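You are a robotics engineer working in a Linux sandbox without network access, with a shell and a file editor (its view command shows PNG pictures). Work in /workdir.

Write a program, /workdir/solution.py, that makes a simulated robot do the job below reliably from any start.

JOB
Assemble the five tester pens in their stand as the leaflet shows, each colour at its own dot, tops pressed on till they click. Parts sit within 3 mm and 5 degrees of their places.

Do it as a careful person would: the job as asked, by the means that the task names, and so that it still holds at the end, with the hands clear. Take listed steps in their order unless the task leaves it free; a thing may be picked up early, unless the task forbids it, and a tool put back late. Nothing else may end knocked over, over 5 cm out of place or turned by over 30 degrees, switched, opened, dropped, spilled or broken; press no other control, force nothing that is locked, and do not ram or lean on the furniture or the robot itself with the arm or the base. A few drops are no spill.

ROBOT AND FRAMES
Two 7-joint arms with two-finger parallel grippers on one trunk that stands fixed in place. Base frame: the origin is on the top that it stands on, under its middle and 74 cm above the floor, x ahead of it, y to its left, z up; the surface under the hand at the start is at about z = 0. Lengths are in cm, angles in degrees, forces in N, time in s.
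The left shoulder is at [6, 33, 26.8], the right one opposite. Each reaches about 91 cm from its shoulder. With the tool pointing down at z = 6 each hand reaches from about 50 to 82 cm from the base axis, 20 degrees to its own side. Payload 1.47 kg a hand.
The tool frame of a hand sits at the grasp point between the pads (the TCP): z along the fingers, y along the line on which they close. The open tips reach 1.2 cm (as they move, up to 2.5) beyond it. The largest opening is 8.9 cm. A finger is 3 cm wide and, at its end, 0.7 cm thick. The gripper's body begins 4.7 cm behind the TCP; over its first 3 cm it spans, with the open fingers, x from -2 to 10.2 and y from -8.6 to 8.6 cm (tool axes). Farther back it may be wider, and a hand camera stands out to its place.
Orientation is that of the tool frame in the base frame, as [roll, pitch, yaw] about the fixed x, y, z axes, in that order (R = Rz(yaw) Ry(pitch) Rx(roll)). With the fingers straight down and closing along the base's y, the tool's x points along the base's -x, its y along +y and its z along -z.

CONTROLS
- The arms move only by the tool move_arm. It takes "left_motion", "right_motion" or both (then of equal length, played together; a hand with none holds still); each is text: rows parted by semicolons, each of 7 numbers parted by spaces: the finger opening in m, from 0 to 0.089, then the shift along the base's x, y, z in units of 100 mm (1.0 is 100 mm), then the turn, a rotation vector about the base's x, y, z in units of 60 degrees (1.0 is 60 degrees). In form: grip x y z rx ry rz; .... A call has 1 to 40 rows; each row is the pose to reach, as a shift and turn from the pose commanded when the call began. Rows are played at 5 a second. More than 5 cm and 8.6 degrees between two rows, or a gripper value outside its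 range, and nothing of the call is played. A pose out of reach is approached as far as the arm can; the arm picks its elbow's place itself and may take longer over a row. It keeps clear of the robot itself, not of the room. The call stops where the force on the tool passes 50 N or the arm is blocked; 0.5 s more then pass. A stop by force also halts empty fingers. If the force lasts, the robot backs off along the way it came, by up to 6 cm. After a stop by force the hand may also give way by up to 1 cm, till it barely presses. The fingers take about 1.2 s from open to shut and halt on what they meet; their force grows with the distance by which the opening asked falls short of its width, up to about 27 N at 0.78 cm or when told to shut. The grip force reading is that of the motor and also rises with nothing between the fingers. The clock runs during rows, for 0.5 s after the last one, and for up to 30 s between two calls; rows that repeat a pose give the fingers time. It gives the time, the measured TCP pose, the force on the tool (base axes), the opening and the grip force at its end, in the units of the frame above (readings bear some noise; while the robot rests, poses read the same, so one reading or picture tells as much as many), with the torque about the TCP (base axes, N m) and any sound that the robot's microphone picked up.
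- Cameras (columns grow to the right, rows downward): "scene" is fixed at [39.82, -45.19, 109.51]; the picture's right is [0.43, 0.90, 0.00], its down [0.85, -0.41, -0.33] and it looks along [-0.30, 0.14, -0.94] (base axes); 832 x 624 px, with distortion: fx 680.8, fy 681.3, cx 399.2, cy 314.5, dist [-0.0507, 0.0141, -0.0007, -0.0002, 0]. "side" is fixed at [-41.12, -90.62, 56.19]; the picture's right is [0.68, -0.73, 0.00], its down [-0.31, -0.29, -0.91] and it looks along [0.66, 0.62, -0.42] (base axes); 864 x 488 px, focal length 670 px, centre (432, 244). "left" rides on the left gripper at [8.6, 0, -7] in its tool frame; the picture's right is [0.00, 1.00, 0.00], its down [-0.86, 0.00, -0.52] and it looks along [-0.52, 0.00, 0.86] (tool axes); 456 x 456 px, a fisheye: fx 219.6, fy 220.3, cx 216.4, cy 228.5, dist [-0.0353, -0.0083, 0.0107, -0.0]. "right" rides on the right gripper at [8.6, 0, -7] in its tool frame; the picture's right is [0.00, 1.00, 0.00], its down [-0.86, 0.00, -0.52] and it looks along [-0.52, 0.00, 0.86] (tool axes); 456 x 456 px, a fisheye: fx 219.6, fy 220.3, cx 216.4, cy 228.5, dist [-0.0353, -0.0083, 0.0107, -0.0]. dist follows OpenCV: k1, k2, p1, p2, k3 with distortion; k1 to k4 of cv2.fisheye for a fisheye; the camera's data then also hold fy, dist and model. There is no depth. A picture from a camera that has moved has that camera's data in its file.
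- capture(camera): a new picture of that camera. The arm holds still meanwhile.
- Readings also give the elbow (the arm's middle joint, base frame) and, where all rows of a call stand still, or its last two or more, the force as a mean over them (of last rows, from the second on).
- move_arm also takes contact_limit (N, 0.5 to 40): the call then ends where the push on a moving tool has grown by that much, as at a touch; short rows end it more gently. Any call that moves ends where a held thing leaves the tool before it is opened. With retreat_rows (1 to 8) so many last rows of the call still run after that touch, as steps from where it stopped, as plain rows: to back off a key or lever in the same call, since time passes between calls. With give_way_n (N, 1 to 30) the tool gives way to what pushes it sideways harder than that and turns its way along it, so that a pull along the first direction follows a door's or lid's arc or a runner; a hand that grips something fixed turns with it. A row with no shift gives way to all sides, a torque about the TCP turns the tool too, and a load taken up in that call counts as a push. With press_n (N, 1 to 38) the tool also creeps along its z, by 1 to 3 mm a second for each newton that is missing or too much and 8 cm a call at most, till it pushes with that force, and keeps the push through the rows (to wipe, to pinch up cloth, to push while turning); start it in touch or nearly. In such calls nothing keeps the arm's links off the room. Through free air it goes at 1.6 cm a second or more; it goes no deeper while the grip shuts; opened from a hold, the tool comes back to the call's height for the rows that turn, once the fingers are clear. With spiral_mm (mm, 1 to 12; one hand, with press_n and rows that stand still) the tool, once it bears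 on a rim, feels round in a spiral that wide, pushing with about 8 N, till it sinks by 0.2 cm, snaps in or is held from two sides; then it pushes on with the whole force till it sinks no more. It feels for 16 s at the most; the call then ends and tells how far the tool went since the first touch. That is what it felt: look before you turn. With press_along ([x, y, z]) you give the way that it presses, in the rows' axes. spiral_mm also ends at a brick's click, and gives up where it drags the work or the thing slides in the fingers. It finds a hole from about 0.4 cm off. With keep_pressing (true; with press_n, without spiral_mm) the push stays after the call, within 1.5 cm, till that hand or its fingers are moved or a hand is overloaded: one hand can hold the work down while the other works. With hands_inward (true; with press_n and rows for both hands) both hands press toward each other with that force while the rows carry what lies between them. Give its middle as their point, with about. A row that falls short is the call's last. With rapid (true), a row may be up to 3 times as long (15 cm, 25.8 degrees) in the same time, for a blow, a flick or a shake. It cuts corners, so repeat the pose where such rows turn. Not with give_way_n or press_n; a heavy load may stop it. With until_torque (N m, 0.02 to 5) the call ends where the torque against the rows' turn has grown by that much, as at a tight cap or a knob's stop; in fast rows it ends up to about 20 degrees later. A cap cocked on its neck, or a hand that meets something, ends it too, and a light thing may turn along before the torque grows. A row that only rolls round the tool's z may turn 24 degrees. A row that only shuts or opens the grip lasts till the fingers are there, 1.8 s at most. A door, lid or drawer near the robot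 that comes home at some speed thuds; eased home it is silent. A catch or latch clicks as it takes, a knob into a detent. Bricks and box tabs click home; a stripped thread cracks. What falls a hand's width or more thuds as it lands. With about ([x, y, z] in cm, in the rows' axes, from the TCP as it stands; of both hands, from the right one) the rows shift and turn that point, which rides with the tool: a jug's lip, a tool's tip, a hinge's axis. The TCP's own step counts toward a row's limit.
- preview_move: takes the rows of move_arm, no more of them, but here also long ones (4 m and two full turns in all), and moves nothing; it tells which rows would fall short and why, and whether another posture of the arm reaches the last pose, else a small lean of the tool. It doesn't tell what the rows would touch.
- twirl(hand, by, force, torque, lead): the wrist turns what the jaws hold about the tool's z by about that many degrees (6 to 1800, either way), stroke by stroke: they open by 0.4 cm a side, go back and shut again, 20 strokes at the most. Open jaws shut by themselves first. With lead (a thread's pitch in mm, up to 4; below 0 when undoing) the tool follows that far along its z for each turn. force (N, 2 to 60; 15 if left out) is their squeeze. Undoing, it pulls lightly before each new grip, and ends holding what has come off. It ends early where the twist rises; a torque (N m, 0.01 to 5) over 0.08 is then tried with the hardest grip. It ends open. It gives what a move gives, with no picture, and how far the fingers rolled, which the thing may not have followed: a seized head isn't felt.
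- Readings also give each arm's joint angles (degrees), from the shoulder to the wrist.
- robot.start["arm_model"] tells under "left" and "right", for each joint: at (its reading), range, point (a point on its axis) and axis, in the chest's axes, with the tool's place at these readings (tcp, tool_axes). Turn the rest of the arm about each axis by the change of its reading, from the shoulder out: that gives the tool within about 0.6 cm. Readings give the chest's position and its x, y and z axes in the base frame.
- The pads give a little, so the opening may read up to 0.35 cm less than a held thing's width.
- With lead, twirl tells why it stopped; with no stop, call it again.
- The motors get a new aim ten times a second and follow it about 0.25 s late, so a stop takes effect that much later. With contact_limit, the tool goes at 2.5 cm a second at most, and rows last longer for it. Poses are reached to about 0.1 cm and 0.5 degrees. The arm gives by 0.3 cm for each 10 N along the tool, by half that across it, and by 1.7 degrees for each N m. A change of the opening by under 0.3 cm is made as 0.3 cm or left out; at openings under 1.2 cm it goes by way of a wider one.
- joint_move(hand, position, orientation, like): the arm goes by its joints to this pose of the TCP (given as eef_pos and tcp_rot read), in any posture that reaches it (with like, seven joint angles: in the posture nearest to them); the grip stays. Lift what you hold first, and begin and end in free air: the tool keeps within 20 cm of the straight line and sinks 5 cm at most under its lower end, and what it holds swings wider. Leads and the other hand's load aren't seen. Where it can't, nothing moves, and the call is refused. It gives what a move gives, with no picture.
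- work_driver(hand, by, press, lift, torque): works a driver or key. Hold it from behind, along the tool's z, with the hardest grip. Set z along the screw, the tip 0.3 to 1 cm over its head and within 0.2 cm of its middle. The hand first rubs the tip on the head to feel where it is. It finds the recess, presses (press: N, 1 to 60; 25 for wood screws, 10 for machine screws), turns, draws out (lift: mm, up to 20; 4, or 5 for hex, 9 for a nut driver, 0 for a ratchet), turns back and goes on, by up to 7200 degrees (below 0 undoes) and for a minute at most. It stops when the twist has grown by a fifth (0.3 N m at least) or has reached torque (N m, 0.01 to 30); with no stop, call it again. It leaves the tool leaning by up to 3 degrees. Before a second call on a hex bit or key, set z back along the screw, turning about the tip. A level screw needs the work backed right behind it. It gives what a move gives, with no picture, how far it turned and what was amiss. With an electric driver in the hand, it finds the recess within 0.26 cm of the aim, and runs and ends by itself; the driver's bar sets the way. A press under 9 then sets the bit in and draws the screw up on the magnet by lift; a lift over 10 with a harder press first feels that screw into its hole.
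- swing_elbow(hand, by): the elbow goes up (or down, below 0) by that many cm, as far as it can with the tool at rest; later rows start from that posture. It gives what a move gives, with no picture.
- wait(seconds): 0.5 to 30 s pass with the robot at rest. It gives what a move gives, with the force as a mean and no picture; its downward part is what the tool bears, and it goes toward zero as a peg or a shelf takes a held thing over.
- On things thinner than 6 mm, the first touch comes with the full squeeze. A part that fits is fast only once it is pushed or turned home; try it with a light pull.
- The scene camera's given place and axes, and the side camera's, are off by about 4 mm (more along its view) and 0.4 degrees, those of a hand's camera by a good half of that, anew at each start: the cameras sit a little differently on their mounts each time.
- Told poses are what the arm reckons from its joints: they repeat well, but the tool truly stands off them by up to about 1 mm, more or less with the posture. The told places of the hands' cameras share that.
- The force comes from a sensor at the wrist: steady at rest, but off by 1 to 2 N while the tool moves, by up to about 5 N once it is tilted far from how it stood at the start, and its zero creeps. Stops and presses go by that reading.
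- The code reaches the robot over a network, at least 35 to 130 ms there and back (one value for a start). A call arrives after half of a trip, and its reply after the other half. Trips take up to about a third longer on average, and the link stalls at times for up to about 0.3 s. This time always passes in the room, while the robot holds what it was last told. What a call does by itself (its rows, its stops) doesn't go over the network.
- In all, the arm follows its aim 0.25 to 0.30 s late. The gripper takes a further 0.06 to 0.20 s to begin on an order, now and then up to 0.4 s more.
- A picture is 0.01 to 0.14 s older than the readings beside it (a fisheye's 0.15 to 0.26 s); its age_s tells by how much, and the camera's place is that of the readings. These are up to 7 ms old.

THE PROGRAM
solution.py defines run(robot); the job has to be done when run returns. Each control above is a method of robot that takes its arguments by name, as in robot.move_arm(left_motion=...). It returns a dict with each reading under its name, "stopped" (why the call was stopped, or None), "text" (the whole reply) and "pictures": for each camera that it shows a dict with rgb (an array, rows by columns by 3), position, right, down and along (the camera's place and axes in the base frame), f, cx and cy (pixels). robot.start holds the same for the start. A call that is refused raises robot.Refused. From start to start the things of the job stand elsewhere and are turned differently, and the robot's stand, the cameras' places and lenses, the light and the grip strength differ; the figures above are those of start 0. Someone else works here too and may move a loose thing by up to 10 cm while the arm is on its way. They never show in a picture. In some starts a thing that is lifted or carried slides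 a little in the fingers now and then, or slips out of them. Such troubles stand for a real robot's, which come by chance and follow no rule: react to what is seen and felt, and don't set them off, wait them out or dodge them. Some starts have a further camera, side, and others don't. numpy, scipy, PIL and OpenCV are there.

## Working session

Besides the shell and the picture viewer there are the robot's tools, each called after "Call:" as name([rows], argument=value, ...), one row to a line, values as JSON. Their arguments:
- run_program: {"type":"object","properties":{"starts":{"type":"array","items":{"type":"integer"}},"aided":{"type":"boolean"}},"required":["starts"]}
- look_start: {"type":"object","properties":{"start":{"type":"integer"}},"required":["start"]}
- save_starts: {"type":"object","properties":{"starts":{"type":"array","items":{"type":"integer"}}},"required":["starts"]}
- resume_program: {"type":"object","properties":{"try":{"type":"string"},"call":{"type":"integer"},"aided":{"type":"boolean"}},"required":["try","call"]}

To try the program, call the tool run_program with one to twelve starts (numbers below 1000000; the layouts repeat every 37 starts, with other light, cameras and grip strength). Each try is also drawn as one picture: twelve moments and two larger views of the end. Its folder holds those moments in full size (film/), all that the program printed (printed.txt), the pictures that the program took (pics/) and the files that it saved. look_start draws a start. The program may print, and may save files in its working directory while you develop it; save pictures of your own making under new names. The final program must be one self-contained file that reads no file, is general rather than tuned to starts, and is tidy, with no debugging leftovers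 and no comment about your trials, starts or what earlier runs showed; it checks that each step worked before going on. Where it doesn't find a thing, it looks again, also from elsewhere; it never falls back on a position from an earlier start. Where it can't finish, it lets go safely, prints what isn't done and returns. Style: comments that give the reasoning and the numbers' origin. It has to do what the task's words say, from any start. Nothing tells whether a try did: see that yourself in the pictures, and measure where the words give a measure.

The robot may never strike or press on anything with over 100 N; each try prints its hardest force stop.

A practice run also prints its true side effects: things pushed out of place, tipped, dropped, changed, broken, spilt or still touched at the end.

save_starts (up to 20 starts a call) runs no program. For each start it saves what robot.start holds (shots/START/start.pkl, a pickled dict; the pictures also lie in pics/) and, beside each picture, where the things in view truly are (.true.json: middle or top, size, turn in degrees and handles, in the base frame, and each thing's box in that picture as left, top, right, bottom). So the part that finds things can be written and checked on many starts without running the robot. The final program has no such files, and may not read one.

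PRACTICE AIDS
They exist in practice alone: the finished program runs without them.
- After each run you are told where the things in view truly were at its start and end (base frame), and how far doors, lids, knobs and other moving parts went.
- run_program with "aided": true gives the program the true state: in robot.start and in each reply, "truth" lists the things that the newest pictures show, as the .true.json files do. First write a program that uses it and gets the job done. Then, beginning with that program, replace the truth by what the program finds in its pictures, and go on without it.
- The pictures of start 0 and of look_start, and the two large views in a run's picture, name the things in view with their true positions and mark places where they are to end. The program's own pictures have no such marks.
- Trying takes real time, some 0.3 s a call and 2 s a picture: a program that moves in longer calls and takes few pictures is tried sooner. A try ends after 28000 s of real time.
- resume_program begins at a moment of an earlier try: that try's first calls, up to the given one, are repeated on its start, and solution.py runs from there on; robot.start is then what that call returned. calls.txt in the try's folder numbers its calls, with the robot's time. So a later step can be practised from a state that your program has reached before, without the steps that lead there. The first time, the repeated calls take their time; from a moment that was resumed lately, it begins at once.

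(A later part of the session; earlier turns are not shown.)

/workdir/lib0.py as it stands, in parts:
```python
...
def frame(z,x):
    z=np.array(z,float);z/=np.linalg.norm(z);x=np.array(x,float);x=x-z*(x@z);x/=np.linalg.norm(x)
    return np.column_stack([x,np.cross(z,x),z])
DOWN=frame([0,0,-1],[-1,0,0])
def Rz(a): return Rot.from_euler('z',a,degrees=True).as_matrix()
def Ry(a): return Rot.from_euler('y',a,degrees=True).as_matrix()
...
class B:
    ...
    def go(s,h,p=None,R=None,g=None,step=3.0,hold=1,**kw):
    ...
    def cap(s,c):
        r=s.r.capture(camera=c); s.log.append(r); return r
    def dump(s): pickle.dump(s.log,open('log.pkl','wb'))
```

```bash
cd /workdir; ls runs/004_start1 runs/004_start1/pics; head -c 1500 runs/004_start1/printed.txt; cat runs/004_start1/calls.txt | head -40; python3 -c "
import pickle,cv2,numpy as np
L=pickle.load(open('runs/004_start1/log.pkl','rb'))
print(L[0].keys()); print(L[6]['truth'])
ims=[list(l['pictures'].values())[0]['rgb'][:,:,::-1] for l in L]
up=lambda i:cv2.resize(i,None,fx=1.5,fy=1.5,interpolation=cv2.INTER_CUBIC)
cv2.imwrite('v/a.png',np.vstack([np.hstack([up(i) for i in ims[:3]]),np.hstack([up(i) for i in ims[3:6]])]))
cv2.imwrite('v/b.png',np.vstack([np.hstack([up(i) for i in ims[6:9]]),np.hstack([up(i) for i in ims[9:12]])]))
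"
```

```text
runs/004_start1:
calls.txt
film
film.png
log.pkl
pics
printed.txt
solution.py

runs/004_start1/pics:
000_left.json
000_left.png
000_right.json
000_right.png
000_scene.json
000_scene.png
000_side.json
000_side.png
003_left.json
003_left.png
006_left.json
006_left.png
008_left.json
008_left.png
010_left.json
010_left.png
013_left.json
013_left.png
015_left.json
015_left.png
019_left.json
019_left.png
021_left.json
021_left.png
023_left.json
023_left.png
027_right.json
027_right.png
029_right.json
029_right.png
032_right.json
032_right.png
034_scene.json
034_scene.png
035_side.json
035_side.png
left -> [36.  5. 30.] at [35.98, 5.05, 29.99] [-180.0, 0.1, 179.9] F [0.0, -0.2, 0.3] w 8.89 q [32.7, -13.6, 9.2, 119.2, 2.2, 74.2, -139.0] None []
time_s: 1.7
left_eef_pos: [35.98, 5.05, 29.99]
left_tcp_rot: [-180.0, 0.1, 179.9]
left_force: [0.0, -0.2, 0.3]
left_moment: [0.03, 0.0, 0.0]
left_width: 8.89
left_grasp_force: 0.1
left_joint angles: [32.7, -13.6, 9.2, 119.2, 2.2, 74.2, -139.0]
left_elbow: [4.0, 33.3, 56.5]
right_eef_pos: [41.51, -47.1, 28.05]
right_tcp_rot: [-180.0, 0.0, -180.0]
right_force: [0.1, 0.0, 0.0]
right_moment: [0.01, 0.01, 0.0]
right_width: 8.89
right_grasp_force: 0.1
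right_joint angles: [-65.3, -24.0, 37.0, 126.6, 14.9, 73.5, 145.0]
right_elbow: [5.51, -24.31, 55.31]
left joints allow a turn about the tool's z of: [40.0, -350.0]
chest position: [-0.02, -0.01, 26.79]
chest axes: [[1.0, 0.0, 0.0], [0.0, 1.0, 0.0], [0.0, 0.0, 1.0]]
left -> [44. 16. 24.] at [44.0, 16.0, 24.01] [179.9, 19.7, -179.9] F [-0.2, -0.1, 0.5] w 8.89 q [25.0, -22.7, 2.6, 143.2, -12.0, 42.6, -144.8] None []
left -> [49.  5. 24.] at [49.02, 4.98, 23.93] [179.9, 20.1, 180.0] F [-0.1, 0.1, 0.2] w 8.89 q [27.0, -2.7, 9.9, 123.6, -16.7, 44.1, -132.5] None []
left -> [49. -6. 24.] at [48.98, -6.03, 24.1] [-179.7, 19.9, -179.9] F [0.1, 0.0, 0.4] w 8.89 q [32.8, 11.3, 15.0, 106.0, -22.3, 51.1, -120.5] None []
left -> [43. 15. 14.] at [43.01, 15.07, 14.02] [179.9, 20.1, 180.0] F [0.1, -0.3, 0.4] w 8.89 q [22.7, -12.8, 5.1, 152.5, -20.7, 23.8, -134.4] None []
left -> [44.  4. 14.] at [43.97, 1 1.7 s move_arm
2 3.5 s move_arm
3 3.7 s capture
4 5.5 s move_arm
5 5.6 s capture
6 7.3 s move_arm
7 7.4 s capture
8 10.0 s move_arm
9 10.1 s capture
10 11.8 s move_arm
11 11.9 s capture
12 13.6 s move_arm
13 13.7 s capture
14 15.7 s move_arm
15 17.7 s move_arm
16 17.8 s capture
17 20.5 s move_arm
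18 20.6 s capture
19 22.0 s move_arm
20 22.1 s capture
21 24.4 s move_arm
22 26.6 s move_arm
23 26.7 s capture
24 28.2 s move_arm
25 28.3 s capture
26 30.1 s move_arm
27 30.2 s capture
28 31.6 s move_arm
29 31.7 s capture
30 31.9 s capture
dict_keys(['stopped', 'text', 'taken', 'truth', 'pictures'])
[{'name': 'black pen barrel', 'centre': [31.9, 17.4, 2.7], 'size': [1.2, 1.2, 11.8], 'yaw': -90.0, 'tilt': 90, 'foot_top_z': [1.9, 3.5]}, {'name': 'bare black refill', 'centre': [35.5, -26.4, 6.6], 'size': [0.6, 0.6, 10.5], 'yaw': -90.0, 'tilt': 1, 'foot_top_z': [1.3, 11.8]}, {'name': 'blue pen barrel', 'centre': [31.9, 30.0, 2.7], 'size': [1.2, 1.2, 11.8], 'yaw': -90.0, 'tilt': 90, 'foot_top_z': [1.9, 3.5]}, {'name': 'bare blue refill', 'centre': [35.5, -38.8, 6.6], 'size': [0.6, 0.6, 10.5], 'yaw': -90.0, 'tilt': 1, 'foot_top_z': [1.3, 11.8]}, {'name': 'red pen barrel', 'centre': [31.9, 21.6, 2.7], 'size': [1.2, 1.2, 11.8], 'yaw': -90.0, 'tilt': 90, 'foot_top_z': [1.9, 3.5]}, {'name': 'bare red refill', 'centre': [35.5, -30.4, 6.6], 'size': [0.6, 0.6, 10.5], 'yaw': -90.0, 'tilt': 1, 'foot_top_z': [1.3, 11.8]}, {'name': 'green pen barrel', 'centre': [31.9, 13.2, 2.7], 'size': [1.2, 1.2, 11.8], 'yaw': -90.0, 'tilt': 90, 'foot_top_z': [1.9, 3.5]}, {'name': 'bare green refill', 'centre': [35.5, -22.2, 6.6], 'size': [0.6, 0.6, 10.5], 'yaw': -90.0, 'tilt': 1, 'foot_top_z': [1.3, 11.8]}, {'name': 'orange pen barrel', 'centre': [31.9, 25.8, 2.7], 'size': [1.2, 1.2, 11.8], 'yaw': -90.0, 'tilt': 90, 'foot_top_z': [1.9, 3.5]}, {'name': 'bare orange refill', 'centre': [35.5, -34.7, 6.6], 'size': [0.6, 0.6, 10.5], 'yaw': -90.0, 'tilt': 1, 'foot_top_z': [1.3, 11.8]}, {'name': 'black pen top', 'centre': [27.6, -30.5, 3.5], 'size': [1.3, 1.3, 3.6], 'yaw': -90.0, 'tilt': 0, 'foot_top_z': [1.7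, 5.3]}, {'name': 'blue pen top', 'centre': [31.9, -32.9, 1.5], 'size': [1.3, 1.3, 3.6], 'yaw': 69.0, 'tilt': 90, 'foot_top_z': [0.8, 2.3]}, {'name': 'red pen top', 'centre': [24.6, -39.7, 1.5], 'size': [1.3, 1.3, 3.6], 'yaw': -24.0, 'tilt': 90, 'foot_top_z': [0.8, 2.3]}, {'name': 'green pen top', 'centre': [27.6, -22.1, 3.5], 'size': [1.3, 1.3, 3.6], 'yaw': -90.0, 'tilt': 0, 'foot_top_z': [1.7, 5.3]}, {'name': 'orange pen top', 'centre': [27.6, -26.3, 3.5], 'size': [1.3, 1.3, 3.6], 'yaw': -90.0, 'tilt': 0, 'foot_top_z': [1.7, 5.3]}, {'name': 'pen tester stand', 'centre': [30.8, -4.5, 3.4], 'size': [23.0, 7.0, 5.0], 'yaw': -90.0, 'tilt': 0, 'foot_top_z': [0.9, 5.9]}]
```

View /workdir/v/a.png

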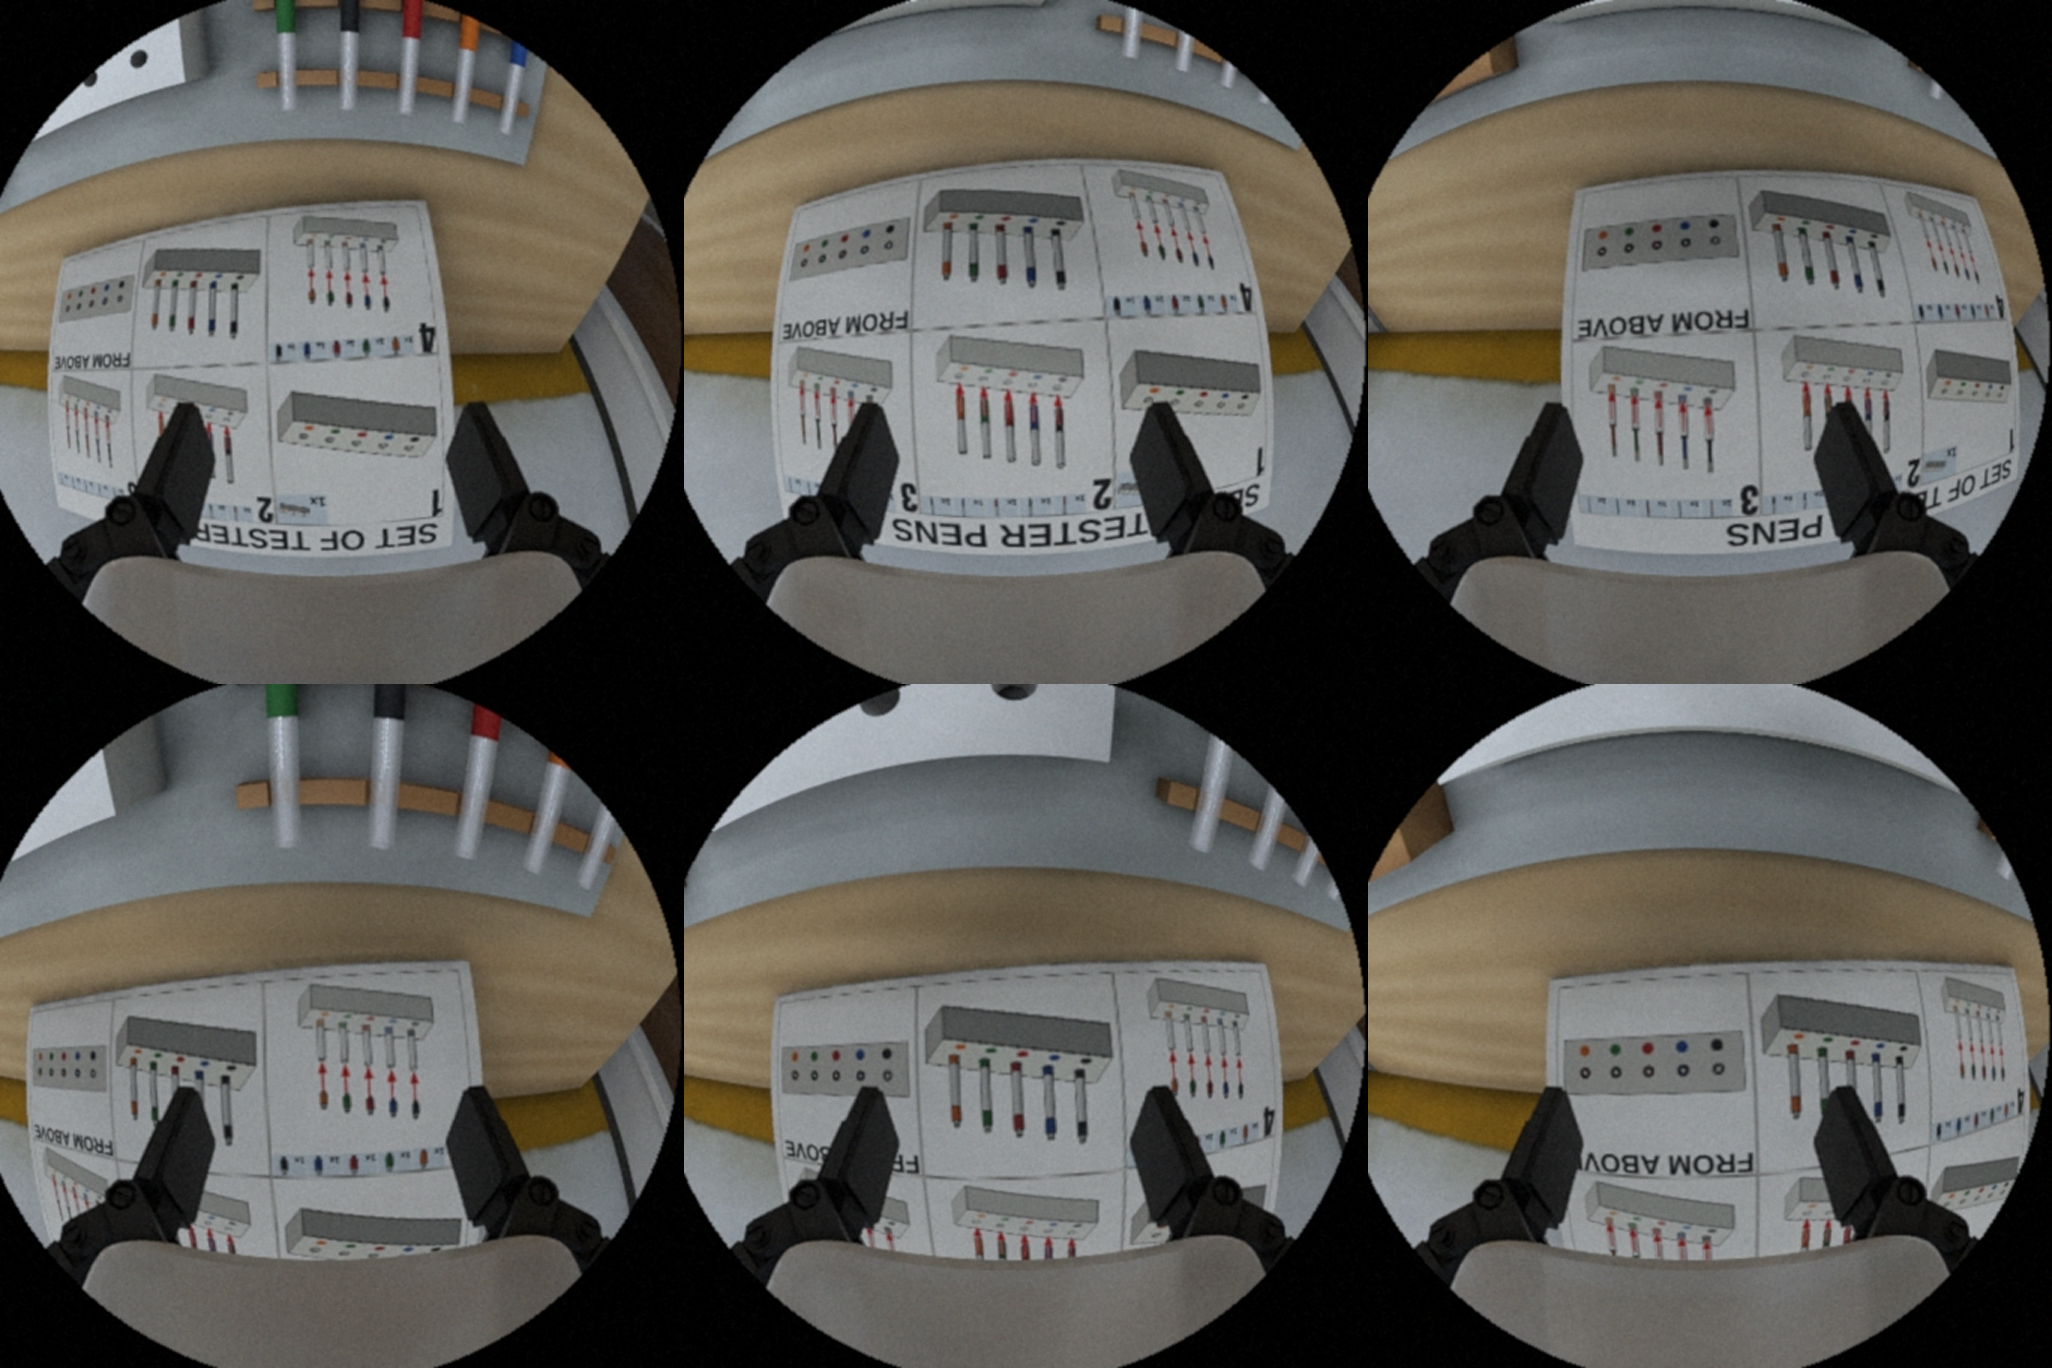

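View /workdir/v/b.png

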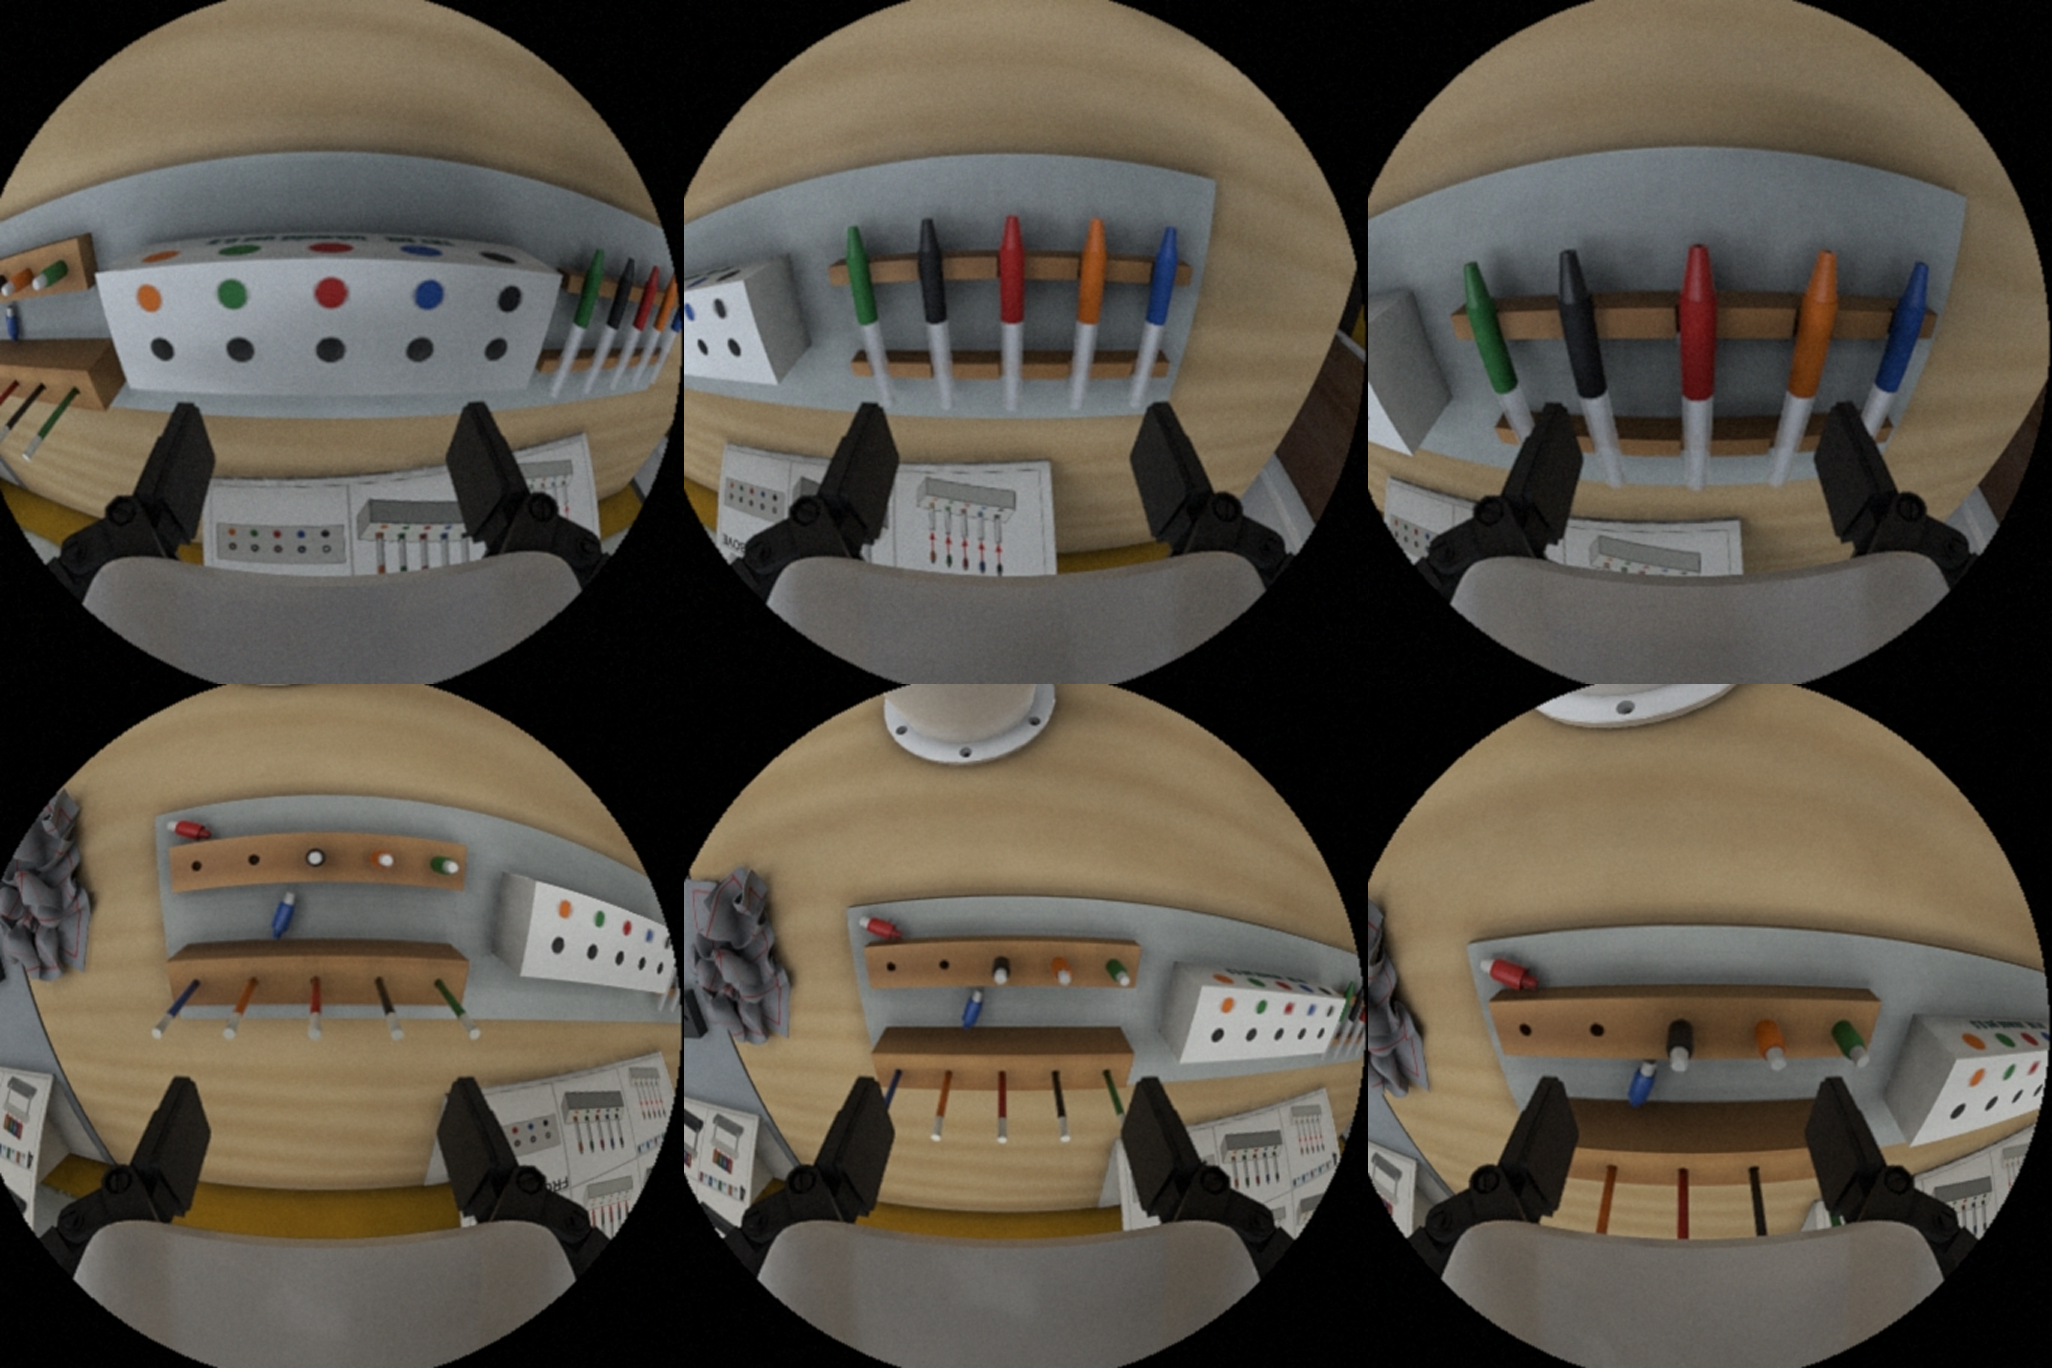

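```bash
cd /workdir; cat lib0.py > solution.py; cat >> solution.py <<'E'
def run(robot):
    b=B(robot)
    # barrel mouth seen from +x
    b.go('left',[34,21.6,25],DOWN)
    b.go('left',[34,21.6,20],Rz(-90)@DOWN)
    b.go('left',[34,21.6,20],Rz(-180)@DOWN)
    b.go('left',[36,25.8,6],Ry(20)@Rz(-180)@DOWN); b.cap('left')
    b.go('left',[36,25.8,5],Ry(40)@Rz(-180)@DOWN); b.cap('left')
    b.go('left',[34,21.6,20],Rz(-180)@DOWN)
    b.go('left',[34,21.6,20],Rz(-90)@DOWN)
    b.go('left',[34,21.6,20],DOWN)
    b.go('left',[40.5,21.6,4],DOWN); b.cap('left')
    b.go('left',[40.5,21.6,16],DOWN)
    b.go('left',[40.5,-4.5,16],DOWN)
    b.go('left',[40.5,-4.5,8],DOWN); b.cap('left')
    b.go('left',[40.5,-4.5,25],DOWN)
    b.go('left',[35,25,25],DOWN)
    b.go('right',[33,-42,18],DOWN)
    b.go('right',[31,-44,3],DOWN,g=4); b.cap('right')
    b.go('right',[31,-44,18],DOWN)
    b.go('right',[28,-26.3,18],DOWN)
    b.go('right',[28,-26.3,6.8],DOWN); b.cap('right')
    b.go('right',[28,-26.3,5],DOWN); b.cap('right')
    b.go('right',[28,-26.3,18],DOWN)
    b.go('right',[35.5,-30.4,18],DOWN)
    b.go('right',[35.5,-30.4,11],DOWN); b.cap('right')
    b.go('right',[35.5,-30.4,11],DOWN,g=0.3,hold=5); b.cap('right')
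    b.go('right',[35.5,-30.4,22],DOWN); b.cap('right'); b.cap('side')
    b.go('right',[35.5,-30.4,11.3],DOWN)
    b.go('right',[35.5,-30.4,11.3],DOWN,g=3,hold=5)
    b.go('right',[35.5,-30.4,22],DOWN)
    b.dump()
E
```

```text
(no output)
```

Call:
run_program(starts=[1], aided=true)

```text
start 1: the program ran to its end; ended at 53 s after 39 calls; force stops 1, the hardest at 50 N; side effects: none; picture: runs/005_start1/film.png
truly, at the start (base frame, cm): black pen barrel middle [31.9, 17.4, 2.7], turned -90.0 degrees; bare black refill middle [35.5, -26.4, 6.6], turned -90.0 degrees; blue pen barrel middle [31.9, 30.0, 2.7], turned -90.0 degrees; bare blue refill middle [35.5, -38.8, 6.6], turned -90.0 degrees; red pen barrel middle [31.9, 21.6, 2.7], turned -90.0 degrees; bare red refill middle [35.5, -30.4, 6.6], turned -90.0 degrees; green pen barrel middle [31.9, 13.2, 2.7], turned -90.0 degrees; bare green refill middle [35.5, -22.2, 6.6], turned -90.0 degrees; orange pen barrel middle [31.9, 25.8, 2.7], turned -90.0 degrees; bare orange refill middle [35.5, -34.7, 6.6], turned -90.0 degrees; black pen top middle [27.6, -30.5, 3.5], turned -90.0 degrees; blue pen top middle [31.9, -32.9, 1.5], turned 69.0 degrees; red pen top middle [24.6, -39.7, 1.5], turned -24.0 degrees; green pen top middle [27.6, -22.1, 3.5], turned -90.0 degrees; orange pen top middle [27.6, -26.3, 3.5], turned -90.0 degrees; tester pen leaflet middle [57.9, 4.9, 13.3], turned -85.0 degrees
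truly, at the end (base frame, cm): black pen barrel middle [31.9, 17.4, 2.7], turned -90.0 degrees; bare black refill middle [35.5, -26.4, 6.6], turned -90.0 degrees; blue pen barrel middle [31.9, 30.0, 2.7], turned -90.0 degrees; bare blue refill middle [35.5, -38.8, 6.6], turned -90.0 degrees; red pen barrel middle [31.9, 21.6, 2.7], turned -90.0 degrees; bare red refill middle [35.4, -30.5, 6.5], turned -99.0 degrees; green pen barrel middle [31.9, 13.2, 2.7], turned -90.0 degrees; bare green refill middle [35.5, -22.2, 6.6], turned -90.0 degrees; orange pen barrel middle [31.9, 25.8, 2.7], turned -90.0 degrees; bare orange refill middle [35.5, -34.7, 6.6], turned -90.0 degrees; black pen top middle [27.6, -30.5, 3.5], turned -90.0 degrees; blue pen top middle [31.9, -32.9, 1.5], turned 69.0 degrees; red pen top middle [24.6, -39.7, 1.5], turned -24.0 degrees; green pen top middle [27.6, -22.1, 3.5], turned -90.0 degrees; orange pen top middle [27.6, -26.3, 3.5], turned -90.0 degrees; pen parts board middle [31.8, -4.5, 2.6], turned -90.0 degrees
[34.98, 25.01, 25.03] [-179.9, -0.1, -180.0] F [-0.2, -0.1, 0.3] w 8.89 q [114.9, -93.3, -47.0, 136.5, -58.1, 120.7, -100.9] None []
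right -> [ 33. -42.  18.] at [32.99, -42.01, 18.01] [-180.0, 0.1, -180.0] F [0.1, 0.0, 0.1] w 8.89 q [-55.0, -41.8, 34.1, 155.1, 24.7, 63.6, 140.2] None []
right -> [ 31. -44.   3.] at [31.0, -43.91, 3.29] [179.5, -0.3, -179.9] F [-1.5, 0.1, 2.3] w 4.03 q [-61.9, -14.6, 44.7, 167.5, 25.2, 25.6, 138.7] stopped in row 7 (right hand): the force on the tool passed its limit at 50 N (the readings are from after the stop); the commanded pose is now the measured one []
right -> [ 31. -44.  18.] at [30.97, -43.97, 17.97] [-180.0, -0.1, 179.6] F [0.1, 0.2, -0.1] w 4.03 q [-56.5, -43.4, 30.6, 156.9, 22.8, 64.2, 136.7] None []
right -> [ 28.  -26.3  18. ] at [27.97, -26.37, 18.02] [179.9, -0.2, -179.9] F [0.2, 0.0, 0.2] w 4.03 q [-33.3, -66.9, 42.3, 161.0, 38.8, 81.6, 159.4] None []
right -> [ 28.  -26.3   6.8] at [28.08, -26.28, 6.76] [179.9, 0.2, -179.9] F [0.1, 0.1, 0.3] w 4.03 q [-13.7, -38.2, 41.3, 173.9, 36.9, 42.8, 172.0] None []
right -> [ 28.  -26.3   5. ] at [27.98, -26.32, 5.08] [179.9, 0.2, -179.8] F [0.0, -0.2, 0.3] w 4.03 q [-10.9, -31.7, 39.0, 175.2, 34.8, 35.3, 174.1] None []
right -> [ 28.  -26.3  18. ] at [27.95, -26.25, 17.95] [-179.6, 0.0, 180.0] F [0.2, -0.1, -0.1] w 4.03 q [-25.3, -61.9, 37.6, 162.0, 33.1, 76.5, 166.0] None []
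right -> [ 35.5 -30.4  18. ] at [35.58, -30.46, 17.96] [179.9, -0.2, -179.9] F [-0.2, 0.2, 0.0] w 4.03 q [-39.1, -41.5, 40.6, 152.6, 28.6, 64.5, 160.1] None []
right -> [ 35.5 -30.4  11. ] at [35.39, -30.37, 11.03] [179.9, 0.0, 179.6] F [0.1, -0.2, 0.2] w 4.03 q [-40.0, -33.2, 48.2, 159.4, 32.8, 49.1, 160.6] None []
right -> [ 35.5 -30.4  11. ] at [35.63, -30.46, 11.06] [179.9, 0.0, -179.9] F [0.2, 0.0, 0.3] w 0.6 q [-40.4, -32.6, 48.2, 159.1, 32.4, 48.8, 160.2] None []
right -> [ 35.5 -30.4  22. ] at [35.45, -30.35, 21.95] [179.9, 0.1, -179.9] F [0.0, 0.0, -0.1] w 0.6 q [-38.7, -44.3, 36.8, 148.1, 26.2, 71.8, 160.6] None []
right -> [ 35.5 -30.4  11.3] at [35.52, -30.38, 11.27] [-179.6, -0.2, -179.9] F [0.0, -0.1, 0.5] w 0.6 q [-40.0, -33.1, 48.1, 158.9, 31.8, 49.5, 160.9] None []
right -> [ 35.5 -30.4  11.3] at [35.51, -30.4, 11.28] [179.9, 0.3, -179.9] F [0.0, 0.0, 0.4] w 2.99 q [-39.5, -33.4, 47.4, 159.4, 32.5, 49.2, 160.2] None []
right -> [ 35.5 -30.4  22. ] at [35.5, -30.44, 22.06] [179.9, -0.1, 179.6] F [0.0, -0.1, -0.1] w 2.99 q [-38.8, -43.9, 36.6, 147.8, 25.9, 71.9, 161.1] None []
```

```bash
cd /workdir; head -14 runs/005_start1/printed.txt | cut -c1-220; python3 -c "
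import pickle,cv2,numpy as np
L=pickle.load(open('runs/005_start1/log.pkl','rb'))
ims=[list(l['pictures'].values())[0]['rgb'][:,:,::-1] for l in L]
print(len(ims))
g=lambda i:np.clip(i*1.4,0,255).astype(np.uint8)
ims=[g(i) for i in ims[:10]]
cv2.imwrite('v/a.png',np.vstack([np.hstack(ims[:3]),np.hstack(ims[3:6]),np.hstack([ims[6],ims[8],ims[9]])]))
"
```

```text
left -> [34.  21.6 25. ] at [33.95, 21.62, 24.96] [-180.0, 0.1, 180.0] F [0.0, 0.0, 0.4] w 8.89 q [25.0, -34.6, -2.4, 144.3, -1.4, 70.2, -156.5] None []
left -> [34.  21.6 20. ] at [33.91, 21.46, 20.17] [-179.9, -0.2, 90.9] F [0.1, 0.2, 0.6] w 8.89 q [135.5, -115.8, -43.8, 140.5, -70.1, 138.8, -175.3] None []
left -> [34.  21.6 20. ] at [33.9, 21.48, 20.3] [180.0, -0.2, 90.5] F [0.1, 0.3, 0.6] w 8.89 q [135.5, -115.6, -43.6, 140.3, -69.9, 138.8, -175.7] None []
left -> [36.  25.8  6. ] at [33.79, 21.38, 20.26] [180.0, -0.2, 90.4] F [-0.1, 0.1, 1.0] w 8.89 q [135.6, -115.5, -43.7, 140.4, -69.8, 138.7, -175.4] None []
left -> [36.  25.8  5. ] at [33.79, 21.38, 20.25] [-179.5, -0.8, 89.9] F [0.0, 0.0, 0.7] w 8.89 q [135.9, -115.1, -43.9, 139.9, -69.4, 138.9, -175.6] None []
left -> [34.  21.6 20. ] at [33.7, 21.37, 20.28] [-179.5, -0.7, 89.9] F [-0.4, 0.3, 0.5] w 8.89 q [135.8, -115.2, -43.9, 140.0, -69.2, 138.8, -175.4] None []
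left -> [34.  21.6 20. ] at [33.71, 21.37, 20.28] [-179.5, -0.7, 89.9] F [-0.2, 0.0, 0.6] w 8.89 q [135.8, -115.1, -43.9, 140.0, -69.3, 138.8, -175.4] None []
left -> [34.  21.6 20. ] at [34.01, 21.58, 20.05] [180.0, 0.3, -180.0] F [-0.1, 0.1, 0.6] w 8.89 q [113.6, -92.5, -55.1, 143.6, -62.4, 112.0, -98.2] None []
left -> [40.5 21.6  4. ] at [40.53, 21.62, 3.95] [179.8, -0.1, -180.0] F [-0.5, -0.1, 0.3] w 8.89 q [109.5, -96.7, -85.3, 143.3, -90.2, 98.4, -107.6] None []
left -> [40.5 21.6 16. ] at [40.45, 21.54, 16.01] [179.7, 0.0, -180.0] F [-0.1, 0.2, 0.5] w 8.89 q [114.5, -90.2, -65.9, 137.1, -72.0, 106.6, -105.9] None []
left -> [40.5 -4.5 16. ] at [40.54, -4.49, 16.03] [-179.9, -0.2, -180.0] F [-0.4, 0.1, 0.0] w 8.89 q [161.8, -78.3, -77.4, 107.9, -74.6, 98.0, -87.9] None []
left -> [40.5 -4.5  8. ] at [40.5, -4.49, 7.97] [-180.0, 0.2, 180.0] F [-0.3, -0.1, 0.3] w 8.89 q [160.7, -83.5, -85.4, 112.2, -82.4, 91.8, -86.7] None []
left -> [40.5 -4.5 25. ] at [40.5, -4.52, 24.97] [-180.0, 0.2, 180.0] F [-0.1, 0.1, 0.3] w 8.89 q [164.7, -71.4, -70.3, 99.5, -67.8, 105.2, -89.6] None []
left -> [35. 25. 25.] at [34.98, 25.01, 25.03] [-179.9, -0.1, -180.0] F [-0.2, -0.1, 0.3] w 8.89 q [114.9, -93.3, -47.0, 136.5, -58.1, 120.7, -100.9] None []
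11
```

View /workdir/v/a.png

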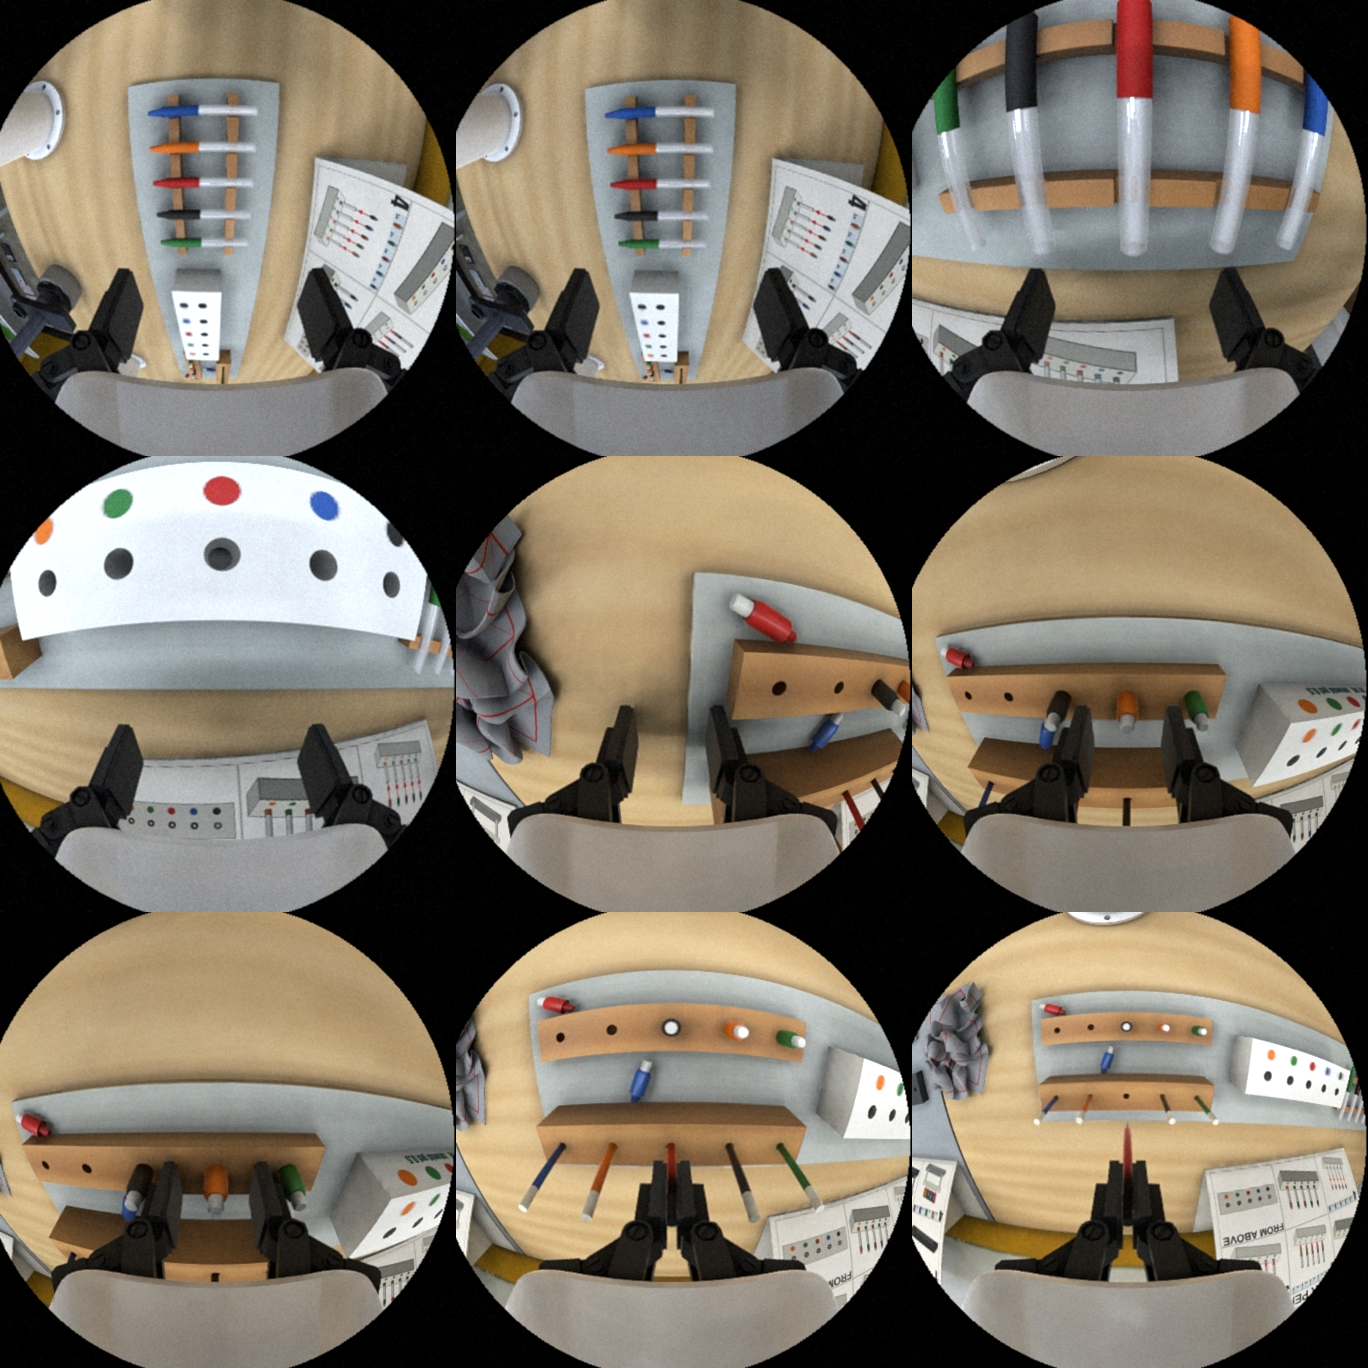

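```bash
cd /workdir; cat > k0.py <<'E'
import numpy as np,pickle
from scipy.spatial.transform import Rotation as Rot
np.set_printoptions(precision=2,suppress=True,linewidth=150)
for st in (0,1,5):
  s=pickle.load(open(f'shots/{st}/start.pkl','rb'))
  for h in('left','right'):
    m=s['arm_model'][h]; R=np.eye(3);t=np.zeros(3);P=[];A=[]
    for a,p,q in zip(m['axis'],m['point'],m['at']):
        a=np.array(a)/np.linalg.norm(a);p=np.array(p)
        P.append(R@p+t);A.append(R@a)
        r=Rot.from_rotvec(a*np.radians(-q)).as_matrix()
        t=t+R@(p-r@p);R=R@r
    print(h,np.array(P).tolist().__repr__() if 0 else np.round(P,2).tolist(),'\n  ',np.round(A,3).tolist(),R@m['tcp']+t,np.round(R@np.array(m['tool_axes']).T,3).T.tolist())
E
python3 k0.py
```

```text
left [[6.0, 33.0, 0.0], [6.0, 33.0, 0.0], [6.01, 33.0, 29.3], [11.25, 33.0, 29.31], [3.5, 33.0, 63.57], [3.5, 33.0, 63.57], [-4.09, 32.99, 73.27]] 
   [[0.0, 0.0, -1.0], [-0.0, 1.0, 0.0], [-0.0, -0.0, -1.0], [-0.0, 1.0, 0.0], [0.0, 0.0, -1.0], [-0.0, 1.0, 0.0], [-0.0, 0.0, -1.0]] [-4.1  32.99 88.25] [[-1.0, -0.0, -0.0], [0.0, -1.0, -0.0], [0.0, -0.0, 1.0]]
right [[6.0, -33.0, 0.0], [6.0, -33.0, 0.0], [6.0, -33.0, 29.3], [11.26, -33.01, 29.3], [3.52, -33.0, 63.55], [3.52, -33.0, 63.55], [-4.08, -33.0, 73.25]] 
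   [[0.0, 0.0, 1.0], [0.0, 1.0, 0.0], [0.0, -0.0, 1.0], [-0.0, 1.0, -0.0], [0.0, 0.0, 1.0], [-0.0, 1.0, -0.0], [0.0, 0.0, 1.0]] [ -4.08 -33.    88.23] [[-1.0, -0.0, 0.0], [0.0, -1.0, 0.0], [0.0, 0.0, 1.0]]
left [[6.0, 33.0, 0.0], [6.0, 33.0, 0.0], [6.0, 33.0, 29.3], [11.25, 33.0, 29.3], [3.5, 33.0, 63.55], [3.5, 33.0, 63.55], [-4.1, 33.0, 73.25]] 
   [[0.0, 0.0, -1.0], [0.0, 1.0, 0.0], [-0.0, 0.0, -1.0], [0.0, 1.0, 0.0], [-0.0, 0.0, -1.0], [0.0, 1.0, -0.0], [0.0, -0.0, -1.0]] [-4.1  33.01 88.23] [[-1.0, 0.0, -0.0], [-0.0, -1.0, 0.0], [-0.0, 0.0, 1.0]]
right [[6.0, -33.0, 0.0], [6.0, -33.0, 0.0], [6.0, -33.0, 29.31], [11.26, -33.0, 29.3], [3.5, -33.0, 63.55], [3.5, -33.0, 63.55], [-4.1, -33.0, 73.25]] 
   [[0.0, 0.0, 1.0], [0.0, 1.0, 0.0], [-0.0, -0.0, 1.0], [0.0, 1.0, -0.0], [-0.0, -0.0, 1.0], [0.0, 1.0, -0.0], [-0.0, 0.0, 1.0]] [ -4.09 -33.    88.23] [[-1.0, 0.0, -0.0], [-0.0, -1.0, 0.0], [-0.0, 0.0, 1.0]]
left [[6.0, 33.0, 0.0], [6.0, 33.0, 0.0], [6.0, 33.0, 29.31], [11.25, 33.0, 29.31], [3.5, 33.0, 63.57], [3.5, 33.0, 63.57], [-4.1, 32.99, 73.27]] 
   [[0.0, 0.0, -1.0], [-0.0, 1.0, 0.0], [-0.0, -0.0, -1.0], [-0.0, 1.0, -0.0], [-0.0, -0.0, -1.0], [-0.0, 1.0, -0.0], [-0.0, -0.0, -1.0]] [-4.09 32.99 88.25] [[-1.0, -0.0, 0.0], [0.0, -1.0, 0.0], [0.0, 0.0, 1.0]]
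right [[6.0, -33.0, 0.0], [6.0, -33.0, 0.0], [6.0, -33.0, 29.31], [11.25, -33.0, 29.3], [3.5, -33.01, 63.56], [3.5, -33.01, 63.56], [-4.09, -33.0, 73.26]] 
   [[0.0, 0.0, 1.0], [0.0, 1.0, 0.0], [0.0, -0.0, 1.0], [0.0, 1.0, 0.0], [-0.0, -0.0, 1.0], [0.0, 1.0, 0.0], [0.0, -0.0, 1.0]] [ -4.09 -33.    88.24] [[-1.0, 0.0, 0.0], [-0.0, -1.0, -0.0], [0.0, -0.0, 1.0]]
```

```bash
cd /workdir; cat lib0.py > solution.py; cat >> solution.py <<'E'
def run(robot):
    b=B(robot)
    b.go('left',[36,8,30],DOWN)
    b.go('left',[36,0,22],DOWN)
    b.go('right',[38,-30,28],DOWN)
    # look along +y at the left gripper
    def look(cam,at):
        cam=np.array(cam,float);al=np.array(at,float)-cam;al/=np.linalg.norm(al)
        dn=np.array([0,0,-1.]);dn-=al*(al@dn);dn/=np.linalg.norm(dn)
        z=0.856*al-0.516*dn; x=-0.516*al-0.856*dn
        R=frame(z,x); return cam-R@np.array([8.6,0,-7]),R
    p,R=look([34,-22,28],[34,0,27])
    r=robot.preview_move(right_motion='0.05 0 0 0 0 0 0'); print(r)
    b.last=robot.joint_move(hand='right',position=list(p),orientation=list(Rot.from_matrix(R).as_euler('xyz',degrees=True)))
    print(b.last['text'])
    for g in (8.9,3,1.2):
        b.go('left',[36,0,22],DOWN,g=g,hold=6); r=b.cap('right'); r['L']=b.last
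    b.go('left',[36,0,22],Rz(90)@DOWN)
    for g in (1.2,0,2.4,4.6,8.9):
        b.go('left',[36,0,22],Rz(90)@DOWN,g=g,hold=6); r=b.cap('right'); r['L']=b.last
    r=b.cap('scene'); r['L']=b.last
    r=b.cap('side'); r['L']=b.last
    b.dump()
E
```

```text
(no output)
```

Call:
run_program(starts=[1])

```text
start 1: the program crashed; ended at 6 s after 5 calls; force stops 0; side effects: none; picture: runs/006_start1/film.png
truly, at the start (base frame, cm): black pen barrel middle [31.9, 17.4, 2.7], turned -90.0 degrees; bare black refill middle [35.5, -26.4, 6.6], turned -90.0 degrees; blue pen barrel middle [31.9, 30.0, 2.7], turned -90.0 degrees; bare blue refill middle [35.5, -38.8, 6.6], turned -90.0 degrees; red pen barrel middle [31.9, 21.6, 2.7], turned -90.0 degrees; bare red refill middle [35.5, -30.4, 6.6], turned -90.0 degrees; green pen barrel middle [31.9, 13.2, 2.7], turned -90.0 degrees; bare green refill middle [35.5, -22.2, 6.6], turned -90.0 degrees; orange pen barrel middle [31.9, 25.8, 2.7], turned -90.0 degrees; bare orange refill middle [35.5, -34.7, 6.6], turned -90.0 degrees; black pen top middle [27.6, -30.5, 3.5], turned -90.0 degrees; blue pen top middle [31.9, -32.9, 1.5], turned 69.0 degrees; red pen top middle [24.6, -39.7, 1.5], turned -24.0 degrees; green pen top middle [27.6, -22.1, 3.5], turned -90.0 degrees; orange pen top middle [27.6, -26.3, 3.5], turned -90.0 degrees; tester pen leaflet middle [57.9, 4.9, 13.3], turned -85.0 degrees
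truly, at the end (base frame, cm): black pen barrel middle [31.9, 17.4, 2.7], turned -90.0 degrees; bare black refill middle [35.5, -26.4, 6.6], turned -90.0 degrees; blue pen barrel middle [31.9, 30.0, 2.7], turned -90.0 degrees; bare blue refill middle [35.5, -38.8, 6.6], turned -90.0 degrees; red pen barrel middle [31.9, 21.6, 2.7], turned -90.0 degrees; bare red refill middle [35.5, -30.4, 6.6], turned -90.0 degrees; green pen barrel middle [31.9, 13.2, 2.7], turned -90.0 degrees; bare green refill middle [35.5, -22.2, 6.6], turned -90.0 degrees; orange pen barrel middle [31.9, 25.8, 2.7], turned -90.0 degrees; bare orange refill middle [35.5, -34.7, 6.6], turned -90.0 degrees; black pen top middle [27.6, -30.5, 3.5], turned -90.0 degrees; blue pen top middle [31.9, -32.9, 1.5], turned 69.0 degrees; red pen top middle [24.6, -39.7, 1.5], turned -24.0 degrees; green pen top middle [27.6, -22.1, 3.5], turned -90.0 degrees; orange pen top middle [27.6, -26.3, 3.5], turned -90.0 degrees; pen tester stand middle [30.8, -4.5, 3.4], turned -90.0 degrees
left -> [36.  8. 30.] at [35.99, 7.98, 29.97] [-180.0, 0.0, 179.9] F [0.3, -0.1, 0.3] w 8.89 q [31.3, -17.3, 7.4, 122.7, 2.3, 74.5, -142.3] None []
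left -> [36.  0. 22.] at [36.04, 0.03, 22.05] [-180.0, 0.0, 179.9] F [-0.4, -0.1, 0.8] w 8.89 q [34.3, -4.0, 13.1, 122.6, 1.0, 61.3, -133.2] None []
right -> [ 38. -30.  28.] at [37.97, -29.96, 27.95] [-180.0, 0.1, -180.0] F [0.1, 0.1, 0.4] w 8.89 q [-50.0, -44.5, 41.1, 135.3, 27.7, 82.1, 157.7] None []
{'stopped': None, 'text': 'every row is in reach', 'every row is in reach': '', 'pictures': {}}
Traceback (most recent call last):
  File "solution.py", line 43, in run
    b.last=robot.joint_move(hand='right',position=list(p),orientation=list(Rot.from_matrix(R).as_euler('xyz',degrees=True)))
           ~~~~~~~~~~~~~~~~^^^^^^^^^^^^^^^^^^^^^^^^^^^^^^^^^^^^^^^^^^^^^^^^^^^^^^^^^^^^^^^^^^^^^^^^^^^^^^^^^^^^^^^^^^^^^^^^^
Refused: it found no way there; nothing moved
```

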